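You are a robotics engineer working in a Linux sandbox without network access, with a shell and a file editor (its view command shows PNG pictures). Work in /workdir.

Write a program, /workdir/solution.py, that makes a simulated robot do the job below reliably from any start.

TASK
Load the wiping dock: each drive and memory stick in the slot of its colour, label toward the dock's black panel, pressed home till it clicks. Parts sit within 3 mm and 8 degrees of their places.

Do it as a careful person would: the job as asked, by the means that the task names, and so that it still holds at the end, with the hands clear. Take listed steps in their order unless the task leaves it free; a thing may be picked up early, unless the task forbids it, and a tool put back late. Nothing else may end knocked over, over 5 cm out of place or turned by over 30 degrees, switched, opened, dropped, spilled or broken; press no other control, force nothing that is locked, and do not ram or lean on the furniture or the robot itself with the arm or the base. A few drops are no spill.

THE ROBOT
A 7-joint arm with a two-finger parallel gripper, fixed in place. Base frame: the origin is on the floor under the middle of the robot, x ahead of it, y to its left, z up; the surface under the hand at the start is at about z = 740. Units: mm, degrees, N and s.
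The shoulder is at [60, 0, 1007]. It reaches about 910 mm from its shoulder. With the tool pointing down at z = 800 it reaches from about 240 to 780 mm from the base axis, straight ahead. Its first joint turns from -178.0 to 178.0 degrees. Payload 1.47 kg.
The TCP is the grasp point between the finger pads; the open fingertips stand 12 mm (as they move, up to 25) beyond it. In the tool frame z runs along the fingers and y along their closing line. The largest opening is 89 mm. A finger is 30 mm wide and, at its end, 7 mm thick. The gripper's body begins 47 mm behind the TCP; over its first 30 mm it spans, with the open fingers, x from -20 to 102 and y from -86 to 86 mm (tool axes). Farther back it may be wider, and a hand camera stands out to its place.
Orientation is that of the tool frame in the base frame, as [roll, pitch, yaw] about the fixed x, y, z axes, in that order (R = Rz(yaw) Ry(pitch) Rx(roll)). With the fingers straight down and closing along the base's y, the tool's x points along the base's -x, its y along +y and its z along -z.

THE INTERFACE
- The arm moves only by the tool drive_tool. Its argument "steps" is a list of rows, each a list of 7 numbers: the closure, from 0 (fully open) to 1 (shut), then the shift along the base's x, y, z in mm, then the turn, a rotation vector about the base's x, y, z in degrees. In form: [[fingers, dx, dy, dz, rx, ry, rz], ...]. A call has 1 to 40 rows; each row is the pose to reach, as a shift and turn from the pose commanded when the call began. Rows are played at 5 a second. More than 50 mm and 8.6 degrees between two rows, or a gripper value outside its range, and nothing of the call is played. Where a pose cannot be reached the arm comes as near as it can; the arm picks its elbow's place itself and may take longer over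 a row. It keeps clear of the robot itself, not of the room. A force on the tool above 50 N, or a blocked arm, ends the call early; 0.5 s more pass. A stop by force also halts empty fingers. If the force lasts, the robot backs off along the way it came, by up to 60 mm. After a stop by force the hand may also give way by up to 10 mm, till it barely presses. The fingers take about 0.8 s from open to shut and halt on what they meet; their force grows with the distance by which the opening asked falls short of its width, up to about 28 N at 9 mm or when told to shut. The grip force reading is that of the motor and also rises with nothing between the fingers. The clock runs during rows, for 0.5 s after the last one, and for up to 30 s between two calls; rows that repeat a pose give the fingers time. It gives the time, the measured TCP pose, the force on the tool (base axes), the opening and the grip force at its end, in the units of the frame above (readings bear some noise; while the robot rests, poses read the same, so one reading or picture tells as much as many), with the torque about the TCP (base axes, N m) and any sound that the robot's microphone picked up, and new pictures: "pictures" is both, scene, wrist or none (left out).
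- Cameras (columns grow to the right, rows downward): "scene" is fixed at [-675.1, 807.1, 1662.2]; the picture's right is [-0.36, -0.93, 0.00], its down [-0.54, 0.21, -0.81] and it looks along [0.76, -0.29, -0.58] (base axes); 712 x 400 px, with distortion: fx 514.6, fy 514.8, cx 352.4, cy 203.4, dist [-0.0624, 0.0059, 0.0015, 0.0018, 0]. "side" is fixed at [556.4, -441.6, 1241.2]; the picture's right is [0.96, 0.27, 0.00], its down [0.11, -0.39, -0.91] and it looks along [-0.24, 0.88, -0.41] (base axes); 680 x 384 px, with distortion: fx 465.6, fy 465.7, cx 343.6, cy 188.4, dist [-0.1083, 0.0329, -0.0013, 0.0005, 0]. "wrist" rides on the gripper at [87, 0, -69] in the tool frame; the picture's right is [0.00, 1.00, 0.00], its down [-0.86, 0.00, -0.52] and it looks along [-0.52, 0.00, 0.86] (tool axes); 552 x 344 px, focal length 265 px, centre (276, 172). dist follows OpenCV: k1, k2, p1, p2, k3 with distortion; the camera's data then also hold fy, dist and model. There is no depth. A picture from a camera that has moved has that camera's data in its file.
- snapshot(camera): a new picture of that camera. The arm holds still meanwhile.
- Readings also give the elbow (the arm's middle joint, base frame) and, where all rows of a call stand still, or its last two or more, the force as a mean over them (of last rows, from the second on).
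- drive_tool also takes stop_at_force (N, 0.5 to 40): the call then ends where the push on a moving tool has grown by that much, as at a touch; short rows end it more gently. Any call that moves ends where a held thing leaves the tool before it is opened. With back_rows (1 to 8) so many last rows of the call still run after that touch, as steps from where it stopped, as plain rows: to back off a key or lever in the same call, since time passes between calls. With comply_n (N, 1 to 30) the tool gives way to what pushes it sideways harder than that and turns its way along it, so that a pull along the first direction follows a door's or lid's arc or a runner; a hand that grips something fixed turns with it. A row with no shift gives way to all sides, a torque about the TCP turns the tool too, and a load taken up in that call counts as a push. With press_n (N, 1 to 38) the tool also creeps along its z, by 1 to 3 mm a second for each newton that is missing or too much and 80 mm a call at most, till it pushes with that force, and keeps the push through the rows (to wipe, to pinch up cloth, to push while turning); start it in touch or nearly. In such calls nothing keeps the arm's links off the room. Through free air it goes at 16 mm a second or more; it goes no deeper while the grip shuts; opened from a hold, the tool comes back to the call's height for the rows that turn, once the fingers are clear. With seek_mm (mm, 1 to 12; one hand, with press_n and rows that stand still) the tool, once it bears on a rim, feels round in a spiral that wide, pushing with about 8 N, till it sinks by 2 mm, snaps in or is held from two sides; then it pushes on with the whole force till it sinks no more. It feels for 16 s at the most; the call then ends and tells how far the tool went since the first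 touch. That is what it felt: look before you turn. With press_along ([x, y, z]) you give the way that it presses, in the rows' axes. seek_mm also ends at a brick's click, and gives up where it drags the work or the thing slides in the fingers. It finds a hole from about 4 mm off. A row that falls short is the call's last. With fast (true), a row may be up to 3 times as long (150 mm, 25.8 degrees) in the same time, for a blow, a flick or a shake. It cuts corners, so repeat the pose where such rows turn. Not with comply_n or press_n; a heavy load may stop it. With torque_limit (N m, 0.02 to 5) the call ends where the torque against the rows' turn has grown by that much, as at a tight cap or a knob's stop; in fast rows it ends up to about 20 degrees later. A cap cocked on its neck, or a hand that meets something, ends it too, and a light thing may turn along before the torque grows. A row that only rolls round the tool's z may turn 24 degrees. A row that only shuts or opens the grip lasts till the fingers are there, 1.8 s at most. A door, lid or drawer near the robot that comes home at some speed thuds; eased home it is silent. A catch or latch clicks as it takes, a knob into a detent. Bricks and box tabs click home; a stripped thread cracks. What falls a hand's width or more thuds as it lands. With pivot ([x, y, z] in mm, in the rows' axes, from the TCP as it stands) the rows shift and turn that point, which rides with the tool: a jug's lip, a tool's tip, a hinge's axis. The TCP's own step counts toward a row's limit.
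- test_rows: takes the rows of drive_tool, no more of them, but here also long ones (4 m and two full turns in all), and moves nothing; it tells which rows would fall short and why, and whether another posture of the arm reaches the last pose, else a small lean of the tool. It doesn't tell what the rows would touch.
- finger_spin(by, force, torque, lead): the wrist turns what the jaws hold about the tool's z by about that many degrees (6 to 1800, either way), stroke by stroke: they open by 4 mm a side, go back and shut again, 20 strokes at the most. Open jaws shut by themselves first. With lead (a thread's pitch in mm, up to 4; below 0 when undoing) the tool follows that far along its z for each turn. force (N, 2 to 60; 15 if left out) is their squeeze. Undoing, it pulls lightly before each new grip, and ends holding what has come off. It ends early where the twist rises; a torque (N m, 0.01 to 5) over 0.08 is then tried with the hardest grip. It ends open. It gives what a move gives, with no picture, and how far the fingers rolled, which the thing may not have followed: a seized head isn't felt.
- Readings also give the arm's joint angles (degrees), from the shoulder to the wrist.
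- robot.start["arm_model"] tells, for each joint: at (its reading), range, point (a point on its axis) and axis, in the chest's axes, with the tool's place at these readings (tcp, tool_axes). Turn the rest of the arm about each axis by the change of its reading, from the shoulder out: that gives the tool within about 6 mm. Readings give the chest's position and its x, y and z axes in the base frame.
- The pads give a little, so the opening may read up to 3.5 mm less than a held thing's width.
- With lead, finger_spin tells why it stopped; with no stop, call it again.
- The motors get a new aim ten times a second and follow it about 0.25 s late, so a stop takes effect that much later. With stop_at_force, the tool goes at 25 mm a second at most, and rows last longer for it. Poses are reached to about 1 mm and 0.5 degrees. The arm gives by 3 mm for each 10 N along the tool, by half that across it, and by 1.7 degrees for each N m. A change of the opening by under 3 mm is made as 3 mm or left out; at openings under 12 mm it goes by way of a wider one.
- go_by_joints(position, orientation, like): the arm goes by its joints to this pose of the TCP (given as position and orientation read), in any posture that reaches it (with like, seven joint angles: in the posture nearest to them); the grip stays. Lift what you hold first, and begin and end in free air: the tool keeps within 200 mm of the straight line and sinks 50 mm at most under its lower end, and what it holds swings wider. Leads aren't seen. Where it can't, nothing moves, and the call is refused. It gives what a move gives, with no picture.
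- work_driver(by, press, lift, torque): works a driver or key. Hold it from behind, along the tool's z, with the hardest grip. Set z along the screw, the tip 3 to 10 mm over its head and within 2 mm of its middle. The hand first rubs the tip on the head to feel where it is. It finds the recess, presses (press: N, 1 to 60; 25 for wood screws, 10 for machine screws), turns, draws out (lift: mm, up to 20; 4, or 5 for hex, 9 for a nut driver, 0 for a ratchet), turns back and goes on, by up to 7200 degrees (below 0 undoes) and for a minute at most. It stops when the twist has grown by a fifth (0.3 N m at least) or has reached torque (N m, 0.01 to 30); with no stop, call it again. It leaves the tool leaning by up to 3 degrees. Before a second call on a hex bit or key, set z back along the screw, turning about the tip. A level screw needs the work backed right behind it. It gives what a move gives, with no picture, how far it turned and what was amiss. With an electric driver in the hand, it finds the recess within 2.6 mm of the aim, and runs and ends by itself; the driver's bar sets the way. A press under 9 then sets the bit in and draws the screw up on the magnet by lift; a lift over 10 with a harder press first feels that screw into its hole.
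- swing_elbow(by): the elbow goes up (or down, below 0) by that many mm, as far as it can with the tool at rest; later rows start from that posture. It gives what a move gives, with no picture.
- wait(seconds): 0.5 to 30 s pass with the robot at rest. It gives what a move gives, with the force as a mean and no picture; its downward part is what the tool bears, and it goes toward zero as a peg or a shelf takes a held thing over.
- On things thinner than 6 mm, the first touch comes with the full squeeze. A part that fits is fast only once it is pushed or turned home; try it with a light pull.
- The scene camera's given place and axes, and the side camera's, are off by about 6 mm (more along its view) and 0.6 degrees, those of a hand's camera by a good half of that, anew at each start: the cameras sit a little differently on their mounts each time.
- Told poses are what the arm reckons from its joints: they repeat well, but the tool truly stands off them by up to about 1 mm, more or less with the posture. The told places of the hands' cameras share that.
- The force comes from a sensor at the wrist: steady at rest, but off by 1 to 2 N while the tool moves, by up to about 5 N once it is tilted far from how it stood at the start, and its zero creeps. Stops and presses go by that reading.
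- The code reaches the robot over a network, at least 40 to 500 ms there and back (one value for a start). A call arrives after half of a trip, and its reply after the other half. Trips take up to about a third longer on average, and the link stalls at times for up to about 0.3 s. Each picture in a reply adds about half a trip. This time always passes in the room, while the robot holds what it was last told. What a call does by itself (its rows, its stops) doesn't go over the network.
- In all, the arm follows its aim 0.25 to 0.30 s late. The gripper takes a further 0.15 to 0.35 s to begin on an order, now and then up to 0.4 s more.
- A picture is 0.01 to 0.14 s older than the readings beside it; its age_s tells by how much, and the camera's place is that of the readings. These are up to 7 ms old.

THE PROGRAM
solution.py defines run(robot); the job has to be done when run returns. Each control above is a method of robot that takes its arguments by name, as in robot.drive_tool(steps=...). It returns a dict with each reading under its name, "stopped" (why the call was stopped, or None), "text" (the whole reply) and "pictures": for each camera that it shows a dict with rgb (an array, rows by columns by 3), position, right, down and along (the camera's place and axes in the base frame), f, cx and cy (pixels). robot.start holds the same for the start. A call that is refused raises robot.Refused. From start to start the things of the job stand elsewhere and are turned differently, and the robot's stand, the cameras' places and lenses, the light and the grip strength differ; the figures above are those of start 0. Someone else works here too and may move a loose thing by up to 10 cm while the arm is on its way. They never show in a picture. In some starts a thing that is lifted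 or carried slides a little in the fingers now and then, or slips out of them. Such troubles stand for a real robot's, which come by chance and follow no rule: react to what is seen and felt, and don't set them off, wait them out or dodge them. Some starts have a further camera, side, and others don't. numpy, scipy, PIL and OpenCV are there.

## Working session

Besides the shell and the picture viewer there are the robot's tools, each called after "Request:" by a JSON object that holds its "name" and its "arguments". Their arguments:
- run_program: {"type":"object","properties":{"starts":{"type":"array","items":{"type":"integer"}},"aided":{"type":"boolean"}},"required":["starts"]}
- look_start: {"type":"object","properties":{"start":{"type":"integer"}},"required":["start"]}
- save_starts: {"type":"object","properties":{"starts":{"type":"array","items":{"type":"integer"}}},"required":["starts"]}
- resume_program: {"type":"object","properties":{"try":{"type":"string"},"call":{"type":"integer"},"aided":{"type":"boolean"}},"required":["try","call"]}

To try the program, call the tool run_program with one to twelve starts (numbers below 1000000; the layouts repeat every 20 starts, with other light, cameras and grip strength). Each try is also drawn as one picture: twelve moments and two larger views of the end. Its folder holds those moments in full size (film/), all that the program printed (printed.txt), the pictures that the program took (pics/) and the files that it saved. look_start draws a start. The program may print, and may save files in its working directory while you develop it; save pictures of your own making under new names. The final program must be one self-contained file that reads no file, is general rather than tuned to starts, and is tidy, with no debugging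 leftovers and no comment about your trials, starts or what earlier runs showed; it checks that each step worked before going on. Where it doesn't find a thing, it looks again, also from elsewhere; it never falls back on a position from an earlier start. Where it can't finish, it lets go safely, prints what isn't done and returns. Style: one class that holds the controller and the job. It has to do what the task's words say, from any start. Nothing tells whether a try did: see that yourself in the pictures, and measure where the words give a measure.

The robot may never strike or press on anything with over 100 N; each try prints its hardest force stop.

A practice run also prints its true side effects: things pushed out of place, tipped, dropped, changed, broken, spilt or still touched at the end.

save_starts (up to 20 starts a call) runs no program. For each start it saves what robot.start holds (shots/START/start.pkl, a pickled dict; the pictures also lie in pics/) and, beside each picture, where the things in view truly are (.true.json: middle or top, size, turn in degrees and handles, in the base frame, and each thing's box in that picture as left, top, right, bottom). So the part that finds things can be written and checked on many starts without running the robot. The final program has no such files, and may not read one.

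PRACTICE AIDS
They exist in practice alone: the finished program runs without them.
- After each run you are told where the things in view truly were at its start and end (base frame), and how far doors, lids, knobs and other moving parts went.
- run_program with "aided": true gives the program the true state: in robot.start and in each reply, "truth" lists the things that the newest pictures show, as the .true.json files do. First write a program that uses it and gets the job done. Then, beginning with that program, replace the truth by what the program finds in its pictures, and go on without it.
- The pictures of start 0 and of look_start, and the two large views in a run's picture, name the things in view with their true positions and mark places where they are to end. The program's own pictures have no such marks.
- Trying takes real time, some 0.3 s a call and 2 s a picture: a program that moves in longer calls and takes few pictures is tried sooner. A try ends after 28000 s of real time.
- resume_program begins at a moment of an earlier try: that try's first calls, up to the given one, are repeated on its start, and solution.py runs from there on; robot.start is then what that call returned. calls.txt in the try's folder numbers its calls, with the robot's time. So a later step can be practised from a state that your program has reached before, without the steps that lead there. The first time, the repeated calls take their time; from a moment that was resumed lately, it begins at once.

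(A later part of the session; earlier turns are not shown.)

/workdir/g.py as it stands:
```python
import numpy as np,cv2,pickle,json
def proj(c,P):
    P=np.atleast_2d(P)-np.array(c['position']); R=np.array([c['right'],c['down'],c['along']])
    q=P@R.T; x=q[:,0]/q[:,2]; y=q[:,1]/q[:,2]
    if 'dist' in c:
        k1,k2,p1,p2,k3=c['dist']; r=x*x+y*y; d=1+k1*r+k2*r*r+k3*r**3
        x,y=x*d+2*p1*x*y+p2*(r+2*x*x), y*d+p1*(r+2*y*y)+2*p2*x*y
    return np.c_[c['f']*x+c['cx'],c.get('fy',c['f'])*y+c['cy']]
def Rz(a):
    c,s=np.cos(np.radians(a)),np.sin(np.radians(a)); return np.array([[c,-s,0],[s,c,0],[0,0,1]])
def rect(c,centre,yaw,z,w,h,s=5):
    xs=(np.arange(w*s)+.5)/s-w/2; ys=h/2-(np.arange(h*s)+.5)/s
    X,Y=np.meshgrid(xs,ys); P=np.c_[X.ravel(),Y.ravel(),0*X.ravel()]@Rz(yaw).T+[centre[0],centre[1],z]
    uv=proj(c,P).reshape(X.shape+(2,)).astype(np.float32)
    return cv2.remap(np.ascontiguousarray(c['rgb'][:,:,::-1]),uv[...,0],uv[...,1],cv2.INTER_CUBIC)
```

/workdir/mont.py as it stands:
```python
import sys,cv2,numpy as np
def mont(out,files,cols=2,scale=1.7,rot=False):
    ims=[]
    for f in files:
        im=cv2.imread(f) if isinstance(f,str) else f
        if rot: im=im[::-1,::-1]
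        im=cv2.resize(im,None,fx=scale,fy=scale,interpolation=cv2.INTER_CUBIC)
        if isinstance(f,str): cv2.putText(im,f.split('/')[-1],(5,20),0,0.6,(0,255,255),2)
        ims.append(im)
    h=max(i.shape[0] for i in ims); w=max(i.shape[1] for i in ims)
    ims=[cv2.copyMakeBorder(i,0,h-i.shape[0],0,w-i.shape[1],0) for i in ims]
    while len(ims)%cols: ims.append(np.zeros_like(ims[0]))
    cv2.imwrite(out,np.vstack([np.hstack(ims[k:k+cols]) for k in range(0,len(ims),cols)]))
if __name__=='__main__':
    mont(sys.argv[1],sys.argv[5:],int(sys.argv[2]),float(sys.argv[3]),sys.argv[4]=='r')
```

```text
side laptop drive [442.9 245.9 956.7] 56 30 | 57.3 [-0.9 -0.2  0.4] [55.1, -19.0, -25.3, 147.3, 12.7, 23.5, -37.2] None
hover laptop drive [570. 318. 910.] 56 15 | 59.5 [-0.9  0.6 -0.3] [54.7, 21.3, -27.3, 105.6, 23.5, 44.0, -41.1] None
None [570. 318. 990.] 56 15 | 61.3 [-0.2 -0.7  0.1] [54.9, 16.3, -28.4, 98.7, 18.0, 54.8, -36.4] None
hover stick [544. 227. 900.] 56 0 | 63.4 [-0.4 -0.2  0. ] [54.9, 18.4, -32.9, 108.2, 12.1, 56.5, -39.4] None
hover stick [544. 227. 860.] 56 0 | 65.0 [-0.4  0.   0.6] [53.7, 22.0, -31.2, 110.4, 14.2, 51.4, -40.7] None

start 3: the program ran to its end; ended at 58 s after 24 calls; force stops 0; side effects: none; picture: runs/004_start3/film.png
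truly, at the start (base frame, mm): wiping dock middle [401.0, 500.0, 771.0], turned -30.0 degrees; desktop drive middle [162.0, 795.0, 823.0], turned 61.0 degrees; desktop drive middle [223.0, 760.0, 823.0], turned -119.0 degrees; laptop drive middle [592.0, 332.0, 800.0], turned -147.0 degrees; laptop drive middle [625.0, 282.0, 800.0], turned 33.0 degrees; memory stick middle [557.0, 220.0, 786.0], turned -147.0 degrees; memory stick middle [508.0, 295.0, 786.0], turned 33.0 degrees; memory stick middle [582.0, 182.0, 786.0], turned 33.0 degrees; memory stick middle [533.0, 258.0, 786.0], turned -147.0 degrees
truly, at the end (base frame, mm): wiping dock middle [401.0, 500.0, 771.0], turned -30.0 degrees; desktop drive middle [162.0, 795.0, 823.0], turned 61.0 degrees; desktop drive middle [223.0, 760.0, 823.0], turned -119.0 degrees; laptop drive middle [592.0, 332.0, 800.0], turned -147.0 degrees; laptop drive middle [625.0, 282.0, 800.0], turned 33.0 degrees; memory stick middle [557.0, 220.0, 786.0], turned -147.0 degrees; memory stick middle [508.0, 295.0, 786.0], turned 33.0 degrees; memory stick middle [582.0, 182.0, 786.0], turned 33.0 degrees; memory stick middle [533.0, 258.0, 786.0], turned -147.0 degrees; stick holder middle [594.0, 274.0, 755.0], turned -57.0 degrees; mailer leaflet middle [721.0, 523.0, 873.0], turned 135.0 degrees
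 -31.6, 102.3, -148.4] None
None [ 410.   -12.3 1130. ] 38 15 | 6.0 [ 0.4  0.5 -0.2] [34.3, -39.4, -28.4, 123.3, -10.3, 79.1, -28.0] None
[12.6, -34.2, -15.0, 123.6, 1.3, 78.1, -39.2] [410.1, -12.0, 1129.7]
survey [ 573.    90.5 1133. ] 10 31 | 9.3 [ 0.1  0.4 -0.3] [9.7, -14.6, 0.2, 117.2, 0.3, 46.2, -0.1] None
survey [ 394.9  399.1 1133. ] 50 31 | 12.1 [-0.7  0.5  0.1] [29.3, -15.4, 18.3, 116.9, 7.8, 46.7, -5.5] None
survey [  60.  521. 1133.] 90 31 | 15.0 [-0.4  0.   0.1] [49.5, -18.2, 35.0, 116.6, 16.9, 48.0, -11.9] None
calib [ 384.1  475.2 1000. ] 176 0 | 18.5 [ 0.   0.8 -0.1] [41.1, 20.8, 18.2, 85.5, -6.8, 74.9, -115.8] None
calib [ 384.1  475.2 1000. ] 116 0 | 21.2 [-0.2  0.7 -0.3] [46.4, 20.4, 11.5, 85.4, -4.1, 74.8, -57.3] None
calib [ 384.1  475.2 1000. ] 56 0 | 23.9 [-0.5  0.6 -0.1] [54.7, 19.9, 1.2, 85.7, -0.3, 74.5, 0.1] None
calib [ 384.1  475.2 1000. ] -4 0 | 26.6 [-0.3  0.4 -0.3] [59.8, 19.8, -5.1, 86.0, 2.0, 74.3, 58.7] None
calib [ 384.1  475.2 1000. ] -64 0 | 29.2 [-0.1  0.5  0. ] [65.0, 19.9, -11.4, 86.2, 4.1, 74.0, 117.4] None
None [ 384.1  475.2 1060. ] 56 0 | 33.3 [-0.2 -0.1 -0.5] [54.6, 20.0, 1.3, 75.9, -0.3, 83.9, 0.2] None
None [ 384.1  475.2 1080. ] 56 0 | 34.5 [-0.2 -0.3 -0.2] [54.5, 20.7, 1.5, 71.5, -0.3, 87.6, 0.3] None
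side desktop drive [ 254.4  662.2 1026.7] 61 30 | 36.7 [-0.5  0.1  0.1] [70.2, 21.9, 6.1, 89.7, -14.5, 40.3, 22.8] None
side desktop drive [  61.9  768.9 1026.7] 61 30 | 39.0 [-0.3  0.9  0.3] [91.2, 45.9, 5.7, 50.7, -23.3, 59.7, 40.6] None
hover desktop drive [159.7 777.1 957. ] 61 25 | 40.9 [-0.2 -0.   0.2] [81.8, 53.8, 7.7, 46.6, -18.9, 57.9, 31.0] None
None [ 156.7  753.3 1037. ] 61 25 | 42.6 [-0.1  0.2 -0.2] [81.6, 46.7, 8.4, 46.1, -18.0, 65.6, 29.4] None
None [ 154.4  735.5 1080. ] 61 25 | 44.0 [0.3 0.4 0.1] [81.5, 42.6, 8.8, 45.9, -17.5, 69.7, 28.6] None
side laptop drive [566.7 130.7 956.7] 33 30 | 48.8 [-0.2  0.  -0.2] [52.4, -5.4, -39.2, 134.6, 17.7, 22.4, -35.6] None
side laptop drive [446.8 315.2 956.7] 33 30 | 51.1 [-0.3 -0.1 -0.1] [47.5, -9.4, -8.4, 141.0, -13.2, 19.0, 17.2] None
hover laptop drive [592. 332. 910.] 33 15 | 53.0 [-0.1  0.4 -0.5] [45.2, 23.6, -15.1, 101.2, 9.7, 41.0, -7.6] None
None [592. 332. 990.] 33 15 | 54.5 [0.1 0.2 0.2] [45.1, 19.4, -15.5, 93.5, 7.1, 53.0, -5.7] None
hover stick [533. 258. 900.] 33 0 | 56.3 [-0.1 -0.1  0.4] [42.9, 17.2, -15.8, 107.0, 5.8, 56.4, -8.7] None
hover stick [533. 258. 860.] 33 0 | 57.5 [-0.3  0.3  0.2] [42.3, 20.4, -14.9, 109.7, 6.9, 50.6, -9.4] None

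start 4: the program ran to its end; ended at 58 s after 24 calls; force stops 0; side effects: none; picture: runs/004_start4/film.png
truly, at the start (base frame, mm): wiping dock middle [347.0, 394.0, 771.0], turned 136.0 degrees; desktop drive middle [129.0, 608.0, 823.0], turned 40.0 degrees; desktop drive middle [174.0, 555.0, 823.0], turned -140.0 degrees; laptop drive middle [583.0, 227.0, 800.0], turned -120.0 degrees; laptop drive middle [635.0, 197.0, 800.0], turned 60.0 degrees; memory stick middle [604.0, 111.0, 786.0], turned -120.0 degrees; memory stick middle [525.0, 156.0, 786.0], turned 60.0 degrees; memory stick middle [643.0, 89.0, 786.0], turned 60.0 degrees; memory stick middle [564.0, 134.0, 786.0], turned -120.0 degrees; stick holder middle [611.0, 176.0, 755.0], turned -30.0 degrees
truly, at the end (base frame, mm): wiping dock middle [347.0, 394.0, 771.0], turned 136.0 degrees; desktop drive middle [129.0, 608.0, 823.0], turned 40.0 degrees; desktop drive middle [174.0, 555.0, 823.0], turned -140.0 degrees; laptop drive middle [583.0, 227.0, 800.0], turned -120.0 degrees; laptop drive middle [635.0, 197.0, 800.0], turned 60.0 degrees; memory stick middle [604.0, 111.0, 786.0], turned -120.0 degrees; memory stick middle [525.0, 156.0, 786.0], turned 60.0 degrees; memory stick middle [643.0, 89.0, 786.0], turned 60.0 degrees; memory stick middle [564.0, 134.0, 786.0], turned -120.0 degrees; stick holder middle [611.0, 176.0, 755.0], turned -30.0 degrees; mailer leaflet middle [685.0, 417.0, 873.0], turned 135.0 degrees
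102.9, -32.0, 100.0, -159.4] None
None [ 452.3  -65.9 1130. ] 30 15 | 6.6 [0.2 0.2 0. ] [34.5, -31.9, -36.1, 116.9, -10.8, 76.5, -28.7] None
[10.5, -25.7, -19.9, 117.0, 1.2, 75.6, -39.2] [452.5, -65.9, 1130.1]
survey [ 573.    90.5 1133. ] 10 31 | 9.9 [ 0.3  0.7 -0.2] [11.4, -14.4, -1.1, 117.0, -0.8, 46.4, 0.8] None
survey [ 394.9  399.1 1133. ] 50 31 | 12.8 [-0.2  0.4  0.1] [30.9, -15.2, 16.9, 116.9, 7.0, 46.8, -5.0] None
survey [  60.  521. 1133.] 90 31 | 15.6 [-0.1  0.1  0.2] [50.8, -17.9, 34.0, 116.5, 16.0, 48.0, -11.0] None
calib [ 329.3  369.8 1000. ] 174 0 | 19.1 [0.1 0.2 0.3] [45.9, -3.5, 7.8, 115.3, 0.7, 68.1, -120.4] None
calib [ 329.3  369.8 1000. ] 114 0 | 21.8 [0.2 0.4 0.2] [43.6, -3.6, 10.1, 115.4, 0.7, 68.0, -60.7] None
calib [ 329.3  369.8 1000. ] 54 0 | 24.4 [0.2 0.5 0.2] [41.2, -3.5, 12.5, 115.3, 0.7, 68.1, -0.5] None
calib [ 329.3  369.8 1000. ] -6 0 | 27.1 [0.3 0.3 0.1] [38.9, -3.5, 14.7, 115.2, 0.8, 68.2, 59.5] None
calib [ 329.3  369.8 1000. ] -66 0 | 29.8 [0.3 0.4 0.1] [36.7, -3.5, 16.9, 115.2, 1.0, 68.2, 119.3] None
None [ 329.3  369.8 1060. ] 54 0 | 33.9 [-0.2  0.2  0.4] [39.2, -4.6, 14.1, 106.6, 1.2, 77.7, -1.0] None
None [ 329.3  369.8 1080. ] 54 0 | 35.1 [-0.2  0.2  0.4] [39.1, -4.5, 14.2, 103.2, 1.2, 80.9, -0.9] None
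side desktop drive [ 167.9  451.7 1026.7] 40 30 | 37.1 [-0.2  0.  -0.3] [46.2, -22.1, 34.3, 134.9, -10.5, 40.9, 47.5] None
side desktop drive [  26.5  620.2 1026.7] 40 30 | 39.4 [0.5 0.2 0.1] [59.5, 24.6, 52.5, 91.2, -51.2, 68.8, 85.1] None
hover desktop drive [129. 608. 957.] 40 25 | 41.2 [ 0.1 -0.2 -0.1] [46.1, 24.5, 50.2, 101.5, -48.0, 55.1, 77.4] None
None [ 129.  608. 1037.] 40 25 | 42.7 [ 0.  -0.1 -0.1] [45.5, 20.3, 52.7, 93.6, -40.9, 63.7, 70.0] None
None [ 129.  608. 1080.] 40 25 | 44.1 [-0.5  0.  -0.2] [46.7, 19.7, 53.1, 87.5, -38.8, 69.5, 66.9] None
side laptop drive [652.2  36.  956.7] 60 30 | 49.1 [-0.2  0.2  0.5] [14.7, 16.8, -22.0, 104.2, 42.5, 54.8, -89.2] None
side laptop drive [461.6 146.  956.7] 60 30 | 51.4 [ 0.2  0.  -0.3] [23.4, -19.7, -10.4, 146.3, 31.8, 36.2, -70.1] None
hover laptop drive [583. 227. 910.] 60 15 | 53.2 [ 0.2  0.2 -0.3] [25.7, 14.8, -5.3, 111.7, 16.1, 42.9, -50.0] None
None [583. 227. 990.] 60 15 | 54.7 [0.  0.  0.5] [25.4, 10.0, -5.6, 104.5, 13.1, 54.7, -46.5] None
hover stick [564. 134. 900.] 60 0 | 56.5 [-0.2  0.2  0.2] [23.3, 13.7, -8.9, 111.3, 2.5, 55.0, -46.9] None
hover stick [564. 134. 860.] 60 0 | 57.8 [-0.1  0.1 -0.2] [22.8, 17.1, -8.4, 114.0, 3.2, 49.1, -47.4] None

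start 5: the program ran to its end; ended at 69 s after 24 calls; force stops 0; side effects: none; picture: runs/004_start5/film.png
truly, at the start (base frame, mm): wiping dock middle [321.0, 322.0, 771.0], turned -51.0 degrees; desktop drive middle [76.0, 508.0, 823.0], turned 68.0 degrees; desktop drive middle [141.0, 481.0, 823.0], turned -112.0 degrees; laptop drive middle [490.0, 153.0, 800.0], turned -134.0 degrees; laptop drive middle [533.0, 111.0, 800.0], turned 46.0 degrees; memory stick middle [482.0, 36.0, 786.0], turned -134.0 degrees; memory stick middle [417.0, 99.0, 786.0], turned 46.0 degrees; memory stick middle [514.0, 5.0, 786.0], turned 46.0 degrees; memory stick middle [449.0, 67.0, 786.0], turned -134.0 degrees; mailer leaflet middle [650.0, 311.0, 873.0], turned 135.0 degrees; stick holder middle [505.0, 96.0, 755.0], turned -44.0 degrees
truly, at the end (base frame, mm): wiping dock middle [321.0, 322.0, 771.0], turned -51.0 degrees; desktop drive middle [76.0, 508.0, 823.0], turned 68.0 degrees; desktop drive middle [141.0, 481.0, 823.0], turned -112.0 degrees; laptop drive middle [490.0, 153.0, 800.0], turned -134.0 degrees; laptop drive middle [533.0, 111.0, 800.0], turned 46.0 degrees; memory stick middle [482.0, 36.0, 786.0], turned -134.0 degrees; memory stick middle [417.0, 99.0, 786.0], turned 46.0 degrees; memory stick middle [514.0, 5.0, 786.0], turned 46.0 degrees; memory stick middle [449.0, 67.0, 786.0], turned -134.0 degrees; stick holder middle [505.0, 96.0, 755.0], turned -44.0 degrees; mailer leaflet middle [650.0, 311.0, 873.0], turned 135.0 degrees
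e
None [ 429.7  235.3 1130. ] 72 15 | 5.8 [-0.1 -0.2  0.1] [27.9, -16.0, -0.8, 110.2, 10.6, 75.5, -46.9] None
[28.0, -16.0, -0.8, 110.2, 10.6, 75.5, -47.0] [429.6, 235.1, 1130.1]
survey [ 573.    90.5 1133. ] 10 31 | 10.4 [-0.   0.5 -0.1] [10.4, -14.6, -0.3, 117.1, -0.1, 46.3, 0.0] None
survey [ 394.9  399.1 1133. ] 50 31 | 13.9 [-0.2  0.2  0.4] [29.9, -15.3, 17.8, 116.8, 7.3, 47.0, -5.0] None
survey [  60.  521. 1133.] 90 31 | 17.3 [ 0.1  0.  -0. ] [51.9, -17.7, 33.1, 116.7, 15.3, 47.8, -10.5] None
calib [ 302.1  298.7 1000. ] 171 0 | 21.1 [-0.5 -0.5 -0.5] [50.7, -17.5, 0.2, 129.3, 0.2, 68.3, -120.1] None
calib [ 302.1  298.7 1000. ] 111 0 | 24.3 [-0.   0.1 -0.5] [42.4, -17.7, 7.6, 129.4, 2.6, 68.1, -62.4] None
calib [ 302.1  298.7 1000. ] 51 0 | 27.5 [-0.  -0.1  0. ] [33.9, -18.3, 15.2, 129.4, 5.2, 68.3, -4.6] None
calib [ 302.1  298.7 1000. ] -9 0 | 30.7 [-0.3  0.1  0.2] [27.2, -19.1, 21.2, 129.4, 7.3, 68.5, 53.7] None
calib [ 302.1  298.7 1000. ] -69 0 | 33.9 [-0.  -0.2 -0.2] [17.5, -20.7, 29.5, 129.4, 10.7, 68.9, 110.5] None
None [ 302.1  298.7 1060. ] 51 0 | 38.5 [0.1 0.3 0. ] [34.8, -18.9, 13.6, 120.2, 4.4, 78.3, -4.0] None
None [ 302.1  298.7 1080. ] 51 0 | 40.2 [ 0.1  0.2 -0.2] [34.7, -18.8, 13.6, 116.9, 4.3, 81.5, -3.9] None
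side desktop drive [ 184.   387.6 1026.7] 68 30 | 42.6 [-0.2 -0.2 -0.2] [50.7, -37.3, 21.1, 149.5, 18.1, 36.8, -8.4] None
side desktop drive [ -20.   470.  1026.7] 68 30 | 45.9 [-0.2 -0.4  0.3] [66.1, -21.0, 36.5, 134.0, -7.6, 38.6, 40.6] None
hover desktop drive [ 76. 508. 957.] 68 25 | 48.3 [0.1 0.3 0.1] [58.8, -6.3, 31.2, 133.5, -12.6, 29.3, 32.4] None
None [  76.  508. 1037.] 68 25 | 50.3 [-0.2 -0.5  0.1] [60.1, -12.3, 29.4, 125.4, -4.9, 42.1, 25.2] None
None [  76.  508. 1080.] 68 25 | 52.1 [-0.4  0.   0.2] [60.2, -13.6, 28.8, 119.5, -3.4, 49.1, 23.3] None
side laptop drive [510.7 -48.9 956.7] 46 30 | 57.1 [ 0.2 -0.3  0.1] [56.4, -32.2, -68.1, 138.6, -7.1, 37.6, -53.7] None
side laptop drive [352.5 104.  956.7] 46 30 | 60.0 [-0.5 -0.6 -0.1] [33.7, -58.6, -26.0, 169.9, -10.7, 39.5, -25.1] None
hover laptop drive [490. 153. 910.] 46 15 | 62.6 [0.  0.1 0.1] [53.6, -7.9, -36.0, 138.5, 4.5, 34.7, -32.3] None
None [490. 153. 990.] 46 15 | 64.5 [-0.4 -0.5 -0.4] [53.3, -15.5, -34.4, 130.8, -2.5, 48.7, -25.7] None
hover stick [449.  67. 900.] 46 0 | 66.7 [-0.3  0.  -0.4] [47.6, -11.7, -37.1, 138.8, -8.9, 50.8, -29.3] None
hover stick [449.  67. 860.] 46 0 | 68.5 [-0.1  0.  -0.1] [48.0, -6.3, -38.3, 141.7, -5.4, 43.1, -32.2] None

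start 9: the program ran to its end; ended at 67 s after 24 calls; force stops 0; side effects: none; picture: runs/004_start9/film.png
truly, at the start (base frame, mm): wiping dock middle [316.0, 344.0, 771.0], turned -44.0 degrees; desktop drive middle [48.0, 549.0, 823.0], turned 32.0 degrees; desktop drive middle [85.0, 489.0, 823.0], turned -148.0 degrees; laptop drive middle [478.0, 136.0, 800.0], turned -125.0 degrees; laptop drive middle [527.0, 101.0, 800.0], turned 55.0 degrees; memory stick middle [487.0, 19.0, 786.0], turned -125.0 degrees; memory stick middle [413.0, 71.0, 786.0], turned 55.0 degrees; memory stick middle [523.0, -7.0, 786.0], turned 55.0 degrees; memory stick middle [450.0, 45.0, 786.0], turned -125.0 degrees; mailer leaflet middle [615.0, 346.0, 873.0], turned 135.0 degrees; dock leaflet middle [282.0, 663.0, 873.0], turned -45.0 degrees; drive holder middle [67.0, 519.0, 755.0], turned -58.0 degrees; stick holder middle [501.0, 83.0, 755.0], turned -35.0 degrees
truly, at the end (base frame, mm): wiping dock middle [316.0, 344.0, 771.0], turned -44.0 degrees; desktop drive middle [48.0, 549.0, 823.0], turned 32.0 degrees; desktop drive middle [85.0, 489.0, 823.0], turned -148.0 degrees; laptop drive middle [478.0, 136.0, 800.0], turned -125.0 degrees; laptop drive middle [527.0, 101.0, 800.0], turned 55.0 degrees; memory stick middle [487.0, 19.0, 786.0], turned -125.0 degrees; memory stick middle [413.0, 71.0, 786.0], turned 55.0 degrees; memory stick middle [523.0, -7.0, 786.0], turned 55.0 degrees; memory stick middle [450.0, 45.0, 786.0], turned -125.0 degrees; stick holder middle [501.0, 83.0, 755.0], turned -35.0 degrees; mailer leaflet middle [615.0, 346.0, 873.0], turned 135.0 degrees
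ne [ 286.   320.6 1130. ] 95 15 | 5.2 [ 0.3 -0.1 -0.5] [41.3, -24.8, 5.5, 117.5, 13.7, 77.5, -50.2] None
[41.3, -24.8, 5.5, 117.5, 13.7, 77.5, -50.2] [286.4, 320.9, 1129.6]
survey [ 573.    90.5 1133. ] 10 31 | 10.0 [ 0.4 -0.4  0.4] [10.4, -14.5, -0.5, 117.0, 0.0, 46.4, 0.0] None
survey [ 394.9  399.1 1133. ] 50 31 | 13.3 [-0.3 -0.1  0.3] [29.9, -15.3, 17.7, 116.9, 7.5, 46.8, -5.1] None
survey [  60.  521. 1133.] 90 31 | 16.5 [-0.7 -0.1  0.2] [52.1, -17.6, 33.0, 116.5, 15.0, 47.9, -10.5] None
calib [ 298.1  319.9 1000. ] 173 0 | 20.4 [0.  0.4 0.4] [50.8, -14.5, 2.2, 126.5, 0.8, 68.3, -120.7] None
calib [ 298.1  319.9 1000. ] 113 0 | 23.5 [ 0.2  0.3 -0.4] [43.7, -14.8, 8.7, 126.7, 2.6, 68.0, -62.4] None
calib [ 298.1  319.9 1000. ] 53 0 | 26.5 [-0.4 -0.2 -0.3] [36.3, -15.5, 15.4, 127.0, 4.6, 67.9, -4.1] None
calib [ 298.1  319.9 1000. ] -7 0 | 29.6 [-0.3  0.3  0.3] [28.5, -16.2, 22.5, 126.9, 6.7, 68.1, 54.2] None
calib [ 298.1  319.9 1000. ] -67 0 | 32.7 [-0.2  0.3  0. ] [22.8, -16.9, 27.6, 126.8, 8.2, 68.3, 113.0] None
None [ 298.1  319.9 1060. ] 53 0 | 37.1 [ 0.1 -0.  -0.1] [37.2, -16.3, 13.9, 117.9, 4.0, 77.8, -3.6] None
None [ 298.1  319.9 1080. ] 53 0 | 38.6 [-0.2  0.3  0. ] [37.1, -16.1, 13.9, 114.5, 3.9, 81.1, -3.5] None
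side desktop drive [  64.7  388.2 1026.7] 32 30 | 41.7 [ 0.2  0.  -0.5] [48.0, -41.0, 46.2, 140.0, 3.6, 54.1, 56.9] None
side desktop drive [ -51.9  574.7 1026.7] 32 30 | 44.9 [-0.   1.  -0.2] [77.1, 20.3, 42.2, 91.3, -45.1, 75.8, 97.9] None
hover desktop drive [ 48. 549. 957.] 32 25 | 47.2 [ 0.1 -0.4  0.4] [62.0, 11.4, 39.7, 111.6, -38.1, 55.8, 89.6] None
None [  48.  549. 1037.] 32 25 | 49.1 [ 0.1 -0.3  0.1] [61.2, 7.3, 41.1, 103.2, -31.3, 65.5, 81.5] None
None [  48.  549. 1080.] 32 25 | 50.8 [ 0.  -0.1 -0.2] [61.5, 6.7, 41.5, 97.1, -29.7, 71.4, 78.5] None
side laptop drive [529.1 -60.3 956.7] 55 30 | 56.3 [-0.  -0.4 -0.5] [71.5, -44.4, -80.1, 129.7, -23.0, 46.9, -51.5] None
side laptop drive [348.9  65.9 956.7] 55 30 | 58.9 [-0.1  0.1 -0.1] [39.1, -65.9, -42.2, 166.5, -23.2, 49.8, -32.6] None
hover laptop drive [478. 136. 910.] 55 15 | 61.2 [-0.3  0.4 -0.2] [75.6, -17.3, -60.3, 140.2, -8.7, 37.2, -33.9] None
None [478. 136. 990.] 55 15 | 63.1 [-0.1  0.  -0.3] [71.0, -25.0, -51.8, 132.1, -13.6, 52.0, -28.0] None
hover stick [450.  45. 900.] 55 0 | 65.2 [ 0.   0.  -0.1] [65.7, -17.8, -57.3, 138.4, -18.7, 53.0, -33.8] None
hover stick [450.  45. 860.] 55 0 | 66.9 [-0.1  0.3  0.1] [70.9, -11.8, -64.2, 141.6, -15.0, 44.7, -37.0] None

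start 13: the program ran to its end; ended at 59 s after 24 calls; force stops 0; side effects: none; picture: runs/004_start13/film.png
truly, at the start (base frame, mm): wiping dock middle [280.0, 455.0, 771.0], turned -59.0 degrees; desktop drive middle [37.0, 739.0, 823.0], turned 80.0 degrees; desktop drive middle [106.0, 727.0, 823.0], turned -100.0 degrees; laptop drive middle [539.0, 303.0, 800.0], turned -149.0 degrees; laptop drive middle [570.0, 251.0, 800.0], turned 31.0 degrees; memory stick middle [501.0, 192.0, 786.0], turned -149.0 degrees; memory stick middle [454.0, 269.0, 786.0], turned 31.0 degrees; memory stick middle [524.0, 153.0, 786.0], turned 31.0 degrees; memory stick middle [477.0, 231.0, 786.0], turned -149.0 degrees; stick holder middle [539.0, 244.0, 755.0], turned -59.0 degrees
truly, at the end (base frame, mm): wiping dock middle [280.0, 455.0, 771.0], turned -59.0 degrees; desktop drive middle [37.0, 739.0, 823.0], turned 80.0 degrees; desktop drive middle [106.0, 727.0, 823.0], turned -100.0 degrees; laptop drive middle [539.0, 303.0, 800.0], turned -149.0 degrees; laptop drive middle [570.0, 251.0, 800.0], turned 31.0 degrees; memory stick middle [501.0, 192.0, 786.0], turned -149.0 degrees; memory stick middle [454.0, 269.0, 786.0], turned 31.0 degrees; memory stick middle [524.0, 153.0, 786.0], turned 31.0 degrees; memory stick middle [477.0, 231.0, 786.0], turned -149.0 degrees; stick holder middle [539.0, 244.0, 755.0], turned -59.0 degrees; mailer leaflet middle [615.0, 487.0, 873.0], turned 135.0 degrees
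7.6, -9.5, 0.9, 100.5, 0.0, 88.9, -121.7] None
None [ 281.2  361.7 1130. ] 99 15 | 4.7 [0.2 0.2 0.3] [48.0, -18.6, 4.1, 112.3, 12.1, 76.3, -48.5] None
[48.1, -18.6, 4.1, 112.3, 12.1, 76.3, -48.5] [281.4, 361.9, 1130.3]
survey [ 573.    90.5 1133. ] 10 31 | 9.1 [-0.1 -0.1  0.2] [17.1, -14.6, -6.2, 116.9, -2.8, 46.7, 2.1] None
survey [ 394.9  399.1 1133. ] 50 31 | 12.1 [0.  0.2 0.6] [36.0, -14.9, 12.4, 116.9, 5.1, 46.7, -3.7] None
survey [  60.  521. 1133.] 90 31 | 15.1 [-0.4  0.1 -0.2] [57.0, -16.6, 29.0, 116.4, 12.4, 47.8, -8.4] None
calib [ 266.9  428.  1000. ] 184 0 | 18.8 [-0.3  0.  -0.1] [54.0, -0.1, 10.3, 111.6, -0.2, 68.5, -119.9] None
calib [ 266.9  428.  1000. ] 124 0 | 21.5 [-0.  -0.3 -0.2] [53.0, 0.0, 11.3, 111.5, -0.1, 68.6, -60.0] None
calib [ 266.9  428.  1000. ] 64 0 | 24.3 [-0.2 -0.3 -0.2] [52.0, 0.0, 12.2, 111.5, 0.1, 68.6, 0.0] None
calib [ 266.9  428.  1000. ] 4 0 | 27.0 [ 0.1 -0.2 -0.3] [51.0, 0.1, 13.1, 111.3, 0.2, 68.8, 59.8] None
calib [ 266.9  428.  1000. ] -56 0 | 29.8 [0.2 0.  0.7] [50.2, 0.1, 13.9, 111.1, 0.2, 69.0, 120.0] None
None [ 266.9  428.  1060. ] 64 0 | 33.9 [-0.1 -0.2 -0.1] [49.0, -0.9, 15.2, 102.6, 0.2, 78.3, -0.1] None
None [ 266.9  428.  1080. ] 64 0 | 35.2 [-0.2 -0.4  0.2] [48.9, -0.7, 15.3, 99.1, 0.1, 81.6, 0.0] None
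side desktop drive [ 167.5  644.1 1026.7] 80 30 | 37.7 [-0.3 -0.2  0.3] [59.2, 15.1, 23.6, 100.9, -11.0, 35.9, 8.0] None
side desktop drive [ -49.1  682.3 1026.7] 80 30 | 40.0 [-0.6  0.1  0.3] [82.8, 24.7, 23.6, 86.8, -29.2, 45.6, 38.5] None
hover desktop drive [ 37. 739. 957.] 80 25 | 41.9 [-0.3  0.   0.4] [78.3, 40.1, 22.1, 72.7, -27.2, 47.3, 27.4] None
None [  37.  739. 1037.] 80 25 | 43.5 [-0.5 -0.6  0.6] [79.6, 38.8, 23.4, 61.8, -24.8, 59.0, 23.9] None
None [  37.  739. 1080.] 80 25 | 44.9 [-0.3 -0.4  0.5] [81.4, 40.6, 23.6, 51.7, -23.9, 66.8, 21.7] None
side laptop drive [506.8 102.4 956.7] 31 30 | 50.2 [-0.3  0.   0.5] [40.2, -19.5, -29.8, 147.8, 2.3, 21.1, -23.5] None
side laptop drive [393.5 291.  956.7] 31 30 | 52.5 [-0.3 -0.1  0.1] [36.0, -20.9, 6.1, 151.4, -10.5, 20.2, 20.2] None
hover laptop drive [539. 303. 910.] 31 15 | 54.5 [0.3 0.  0.3] [33.5, 12.3, -1.2, 116.2, 0.0, 36.6, 1.3] None
None [539. 303. 990.] 31 15 | 56.0 [-0.8  0.3  0.1] [33.2, 7.0, -0.8, 109.3, -0.2, 48.8, 1.5] None
hover stick [477. 231. 900.] 31 0 | 57.9 [-0.3  0.   0.9] [30.8, 5.6, -1.8, 121.8, 0.2, 52.6, -2.3] None
hover stick [477. 231. 860.] 31 0 | 59.2 [-0.5 -0.7  0.2] [30.5, 9.2, -1.6, 124.6, 0.3, 46.1, -2.5] None

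start 16: the program ran to its end; ended at 61 s after 24 calls; force stops 0; side effects: none; picture: runs/004_start16/film.png
truly, at the start (base frame, mm): wiping dock middle [290.0, 467.0, 771.0], turned 127.0 degrees; desktop drive middle [96.0, 740.0, 823.0], turned 30.0 degrees; desktop drive middle [131.0, 680.0, 823.0], turned -150.0 degrees; laptop drive middle [516.0, 295.0, 800.0], turned -145.0 degrees; laptop drive middle [551.0, 246.0, 800.0], turned 35.0 degrees; memory stick middle [486.0, 182.0, 786.0], turned -145.0 degrees; memory stick middle [434.0, 255.0, 786.0], turned 35.0 degrees; memory stick middle [512.0, 145.0, 786.0], turned 35.0 degrees; memory stick middle [460.0, 218.0, 786.0], turned -145.0 degrees; drive holder middle [113.0, 710.0, 755.0], turned -60.0 degrees; dock leaflet middle [340.0, 764.0, 873.0], turned -45.0 degrees
truly, at the end (base frame, mm): wiping dock middle [290.0, 467.0, 771.0], turned 127.0 degrees; desktop drive middle [96.0, 740.0, 823.0], turned 30.0 degrees; desktop drive middle [131.0, 680.0, 823.0], turned -150.0 degrees; laptop drive middle [516.0, 295.0, 800.0], turned -145.0 degrees; laptop drive middle [551.0, 246.0, 800.0], turned 35.0 degrees; memory stick middle [486.0, 182.0, 786.0], turned -145.0 degrees; memory stick middle [434.0, 255.0, 786.0], turned 35.0 degrees; memory stick middle [512.0, 145.0, 786.0], turned 35.0 degrees; memory stick middle [460.0, 218.0, 786.0], turned -145.0 degrees; stick holder middle [520.0, 237.0, 755.0], turned -55.0 degrees; mailer leaflet middle [650.0, 452.0, 873.0], turned 135.0 degrees
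6, 0.2, 89.1, -97.3] None
None [ 114.4  428.7 1130. ] 123 15 | 4.4 [ 0.  -0.4 -0.1] [73.7, -17.1, 2.8, 111.1, 12.1, 76.0, -48.3] None
[73.7, -17.1, 2.8, 111.1, 12.1, 76.0, -48.3] [114.3, 428.3, 1129.9]
survey [ 573.    90.5 1133. ] 10 31 | 9.5 [-0.4 -0.2  0.5] [28.8, -15.3, -16.5, 117.0, -7.3, 46.8, 5.2] None
survey [ 394.9  399.1 1133. ] 50 31 | 12.6 [-0.3 -0.2 -0. ] [49.0, -14.5, 0.9, 117.1, 0.2, 46.4, -0.4] None
survey [  60.  521. 1133.] 90 31 | 15.6 [-0.3 -0.5 -0. ] [69.4, -15.3, 18.3, 116.7, 7.2, 47.1, -5.1] None
calib [ 276.7  440.1 1000. ] 184 0 | 19.5 [ 0.1 -0.3  0.2] [63.7, 2.7, 0.1, 108.2, 0.1, 68.9, -120.0] None
calib [ 276.7  440.1 1000. ] 124 0 | 22.3 [-0.  -0.3  0.3] [63.3, 2.7, 0.5, 108.2, -0.1, 69.0, -60.0] None
calib [ 276.7  440.1 1000. ] 64 0 | 25.1 [ 0.1 -0.4  0.4] [63.0, 2.8, 0.8, 108.1, -0.1, 69.1, 0.0] None
calib [ 276.7  440.1 1000. ] 4 0 | 28.0 [ 0.2 -0.5  0.5] [62.8, 2.8, 1.0, 108.1, 0.0, 69.1, 59.9] None
calib [ 276.7  440.1 1000. ] -56 0 | 30.8 [ 0.3 -0.5  0.6] [62.6, 2.7, 1.1, 108.2, -0.1, 69.0, 119.9] None
None [ 276.7  440.1 1060. ] 64 0 | 35.0 [-0.4 -0.2  0. ] [58.3, 2.0, 5.7, 99.3, -0.3, 78.5, 0.2] None
None [ 276.7  440.1 1080. ] 64 0 | 36.3 [-0.6 -0.6  0. ] [58.1, 2.1, 5.9, 96.0, -0.4, 81.8, 0.3] None
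side desktop drive [ 107.1  579.3 1026.7] 30 30 | 38.7 [-0.3 -0.2 -0.1] [81.3, 10.0, 14.3, 101.6, -34.8, 60.0, 80.7] None
side desktop drive [   2.   710.  1026.7] 30 30 | 40.9 [-0.  -0.4  0.5] [97.6, 47.0, 14.4, 45.8, -40.2, 82.4, 80.4] None
hover desktop drive [ 95.9 738.  957. ] 30 25 | 43.0 [ 0.2 -0.1  0.1] [87.4, 52.9, 15.0, 46.1, -36.3, 73.9, 73.4] None
None [  94.6  712.  1037. ] 30 25 | 44.8 [-0.4 -0.4  0. ] [87.6, 45.5, 15.5, 46.0, -34.7, 80.8, 70.6] None
None [  93.7  692.1 1080. ] 30 25 | 46.3 [-0.5 -0.2 -0.1] [87.6, 41.2, 15.8, 46.2, -33.8, 84.7, 69.3] None
side laptop drive [498.2  92.8 956.7] 35 30 | 51.2 [-0.1 -0.4 -0. ] [57.9, -28.2, -50.8, 148.3, -17.6, 24.2, -15.0] None
side laptop drive [372.  273.  956.7] 35 30 | 53.6 [-0.5  0.1 -0.3] [53.4, -27.7, -13.1, 156.1, -22.9, 22.4, 24.3] None
hover laptop drive [516. 295. 910.] 35 15 | 55.7 [-0.3  0.3  0.1] [58.8, 9.2, -26.6, 121.6, 7.8, 35.6, -7.9] None
None [516. 295. 990.] 35 15 | 57.3 [-0.6 -0.4  0.6] [58.8, 2.9, -26.5, 114.6, 2.5, 47.9, -4.1] None
hover stick [460. 218. 900.] 35 0 | 59.3 [-0.2 -0.1  0.3] [55.6, 2.2, -27.2, 126.3, 1.4, 51.8, -7.7] None
hover stick [460. 218. 860.] 35 0 | 60.7 [-0.7  0.1  0. ] [54.8, 6.4, -26.5, 129.0, 4.1, 45.4, -9.7] None

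start 17: the program ran to its end; ended at 57 s after 24 calls; force stops 0; side effects: none; picture: runs/004_start17/film.png
truly, at the start (base frame, mm): wiping dock middle [461.0, 395.0, 771.0], turned -52.0 degrees; desktop drive middle [220.0, 610.0, 823.0], turned 51.0 degrees; desktop drive middle [274.0, 566.0, 823.0], turned -129.0 degrees; laptop drive middle [671.0, 199.0, 800.0], turned -130.0 degrees; laptop drive middle [717.0, 161.0, 800.0], turned 50.0 degrees; memory stick middle [672.0, 82.0, 786.0], turned -130.0 degrees; memory stick middle [602.0, 140.0, 786.0], turned 50.0 degrees; memory stick middle [706.0, 53.0, 786.0], turned 50.0 degrees; memory stick middle [637.0, 111.0, 786.0], turned -130.0 degrees; drive holder middle [247.0, 588.0, 755.0], turned -39.0 degrees; dock leaflet middle [459.0, 687.0, 873.0], turned -45.0 degrees
truly, at the end (base frame, mm): wiping dock middle [461.0, 395.0, 771.0], turned -52.0 degrees; desktop drive middle [220.0, 610.0, 823.0], turned 51.0 degrees; desktop drive middle [274.0, 566.0, 823.0], turned -129.0 degrees; laptop drive middle [671.0, 199.0, 800.0], turned -130.0 degrees; laptop drive middle [717.0, 161.0, 800.0], turned 50.0 degrees; memory stick middle [672.0, 82.0, 786.0], turned -130.0 degrees; memory stick middle [602.0, 140.0, 786.0], turned 50.0 degrees; memory stick middle [706.0, 53.0, 786.0], turned 50.0 degrees; memory stick middle [637.0, 111.0, 786.0], turned -130.0 degrees; stick holder middle [691.0, 144.0, 755.0], turned -40.0 degrees; mailer leaflet middle [791.0, 381.0, 873.0], turned 135.0 degrees
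5.0] None
None [ 256.2  421.1 1130. ] 105 15 | 4.6 [0.2 0.3 0. ] [57.8, -11.1, 1.9, 105.7, 11.4, 74.9, -47.5] None
[57.8, -11.1, 1.8, 105.7, 11.4, 74.9, -47.5] [256.5, 421.4, 1130.0]
survey [ 573.    90.5 1133. ] 10 31 | 9.1 [0.4 0.2 0.4] [23.8, -14.9, -12.1, 117.0, -5.3, 46.4, 3.8] None
survey [ 394.9  399.1 1133. ] 50 31 | 12.0 [-0.1  0.2  0.1] [44.4, -14.6, 5.0, 117.0, 1.8, 46.5, -1.5] None
survey [  60.  521. 1133.] 90 31 | 14.9 [-0.4  0.3 -0.6] [62.7, -15.9, 24.0, 116.8, 10.3, 47.1, -7.2] None
calib [ 439.6  373.9 1000. ] 165 0 | 18.1 [ 0.2  0.5 -0.2] [52.4, 11.3, -8.6, 97.7, 1.7, 71.2, -121.1] None
calib [ 439.6  373.9 1000. ] 105 0 | 20.8 [0.1 0.6 0.1] [54.9, 11.4, -11.4, 97.6, 2.4, 71.3, -61.6] None
calib [ 439.6  373.9 1000. ] 45 0 | 23.4 [-0.   0.8 -0.2] [57.6, 11.5, -14.5, 97.7, 3.1, 71.3, -2.2] None
calib [ 439.6  373.9 1000. ] -15 0 | 26.1 [-0.6  0.2 -0.2] [64.8, 11.8, -22.4, 98.0, 4.9, 71.1, 56.7] None
calib [ 439.6  373.9 1000. ] -75 0 | 28.7 [-0.5 -0.   0.1] [67.9, 11.9, -25.9, 98.1, 5.5, 71.0, 116.1] None
None [ 439.6  373.9 1060. ] 45 0 | 32.8 [-0.6  0.6  0.1] [60.9, 11.0, -18.5, 88.8, 3.6, 80.5, -2.3] None
None [ 439.6  373.9 1080. ] 45 0 | 34.1 [-0.4  0.3 -0.2] [60.5, 11.4, -18.4, 85.1, 3.6, 83.8, -2.3] None
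side desktop drive [ 287.9  463.7 1026.7] 51 30 | 36.1 [-0.9 -0.  -0. ] [69.1, -11.4, -3.3, 130.5, -14.9, 32.5, 25.2] None
side desktop drive [ 116.9  602.2 1026.7] 51 30 | 38.4 [-0.5  0.1  0.2] [77.3, 8.4, 13.2, 106.1, -29.2, 45.1, 55.9] None
hover desktop drive [220. 610. 957.] 51 25 | 40.3 [-0.4  0.6 -0.3] [72.3, 17.3, 6.2, 104.6, -21.2, 37.4, 41.2] None
None [ 220.  610. 1037.] 51 25 | 41.8 [-0.1 -0.1  0.4] [71.4, 13.5, 8.0, 96.7, -17.6, 48.8, 36.8] None
None [ 220.  610. 1080.] 51 25 | 43.2 [-0.3  0.1  0. ] [71.2, 12.9, 8.7, 90.6, -16.3, 55.3, 35.0] None
side laptop drive [ 7.062e+02 -6.000e-01  9.567e+02] 50 30 | 48.2 [-0.3  0.1 -0.2] [25.0, 29.2, -40.5, 92.8, 53.7, 59.3, -86.4] None
side laptop drive [537.7 140.8 956.7] 50 30 | 50.4 [-0.5  0.7 -0.2] [47.3, -8.6, -34.6, 135.8, 27.0, 29.8, -59.3] None
hover laptop drive [671. 199. 910.] 50 15 | 52.3 [-0.4  0.6 -0.7] [43.5, 32.2, -34.7, 92.0, 33.6, 52.6, -54.1] None
None [671. 199. 990.] 50 15 | 53.7 [-0.1  0.1  0.3] [42.9, 28.0, -36.0, 84.5, 28.5, 62.6, -49.4] None
hover stick [637. 111. 900.] 50 0 | 55.5 [-0.6  0.6 -0.5] [42.8, 31.8, -40.0, 92.9, 22.2, 63.7, -53.2] None
hover stick [637. 111. 860.] 50 0 | 56.8 [-0.1  0.3  0. ] [41.7, 34.5, -37.9, 95.3, 24.1, 58.7, -54.3] None
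```

```bash
cd /workdir; cp solution.py tour.py; python3 -c "
from g import *
from mont import mont
ims=[]
for i in (3,5,9,16):
    T,O=pickle.load(open(f'runs/004_start{i}/tour.pkl','rb'))
    ims+=[o['pictures']['wrist']['rgb'][::-1,::-1,::-1] for o in O[:3]][::-1]
mont('pics/a.png',ims,3,1.0)
T,O=pickle.load(open(f'runs/004_start4/tour.pkl','rb'))
mont('pics/b.png',[o['pictures']['wrist']['rgb'][::-1,::-1,::-1] for o in O[4:]],3,1.0)
"
```

```text
(no output)
```

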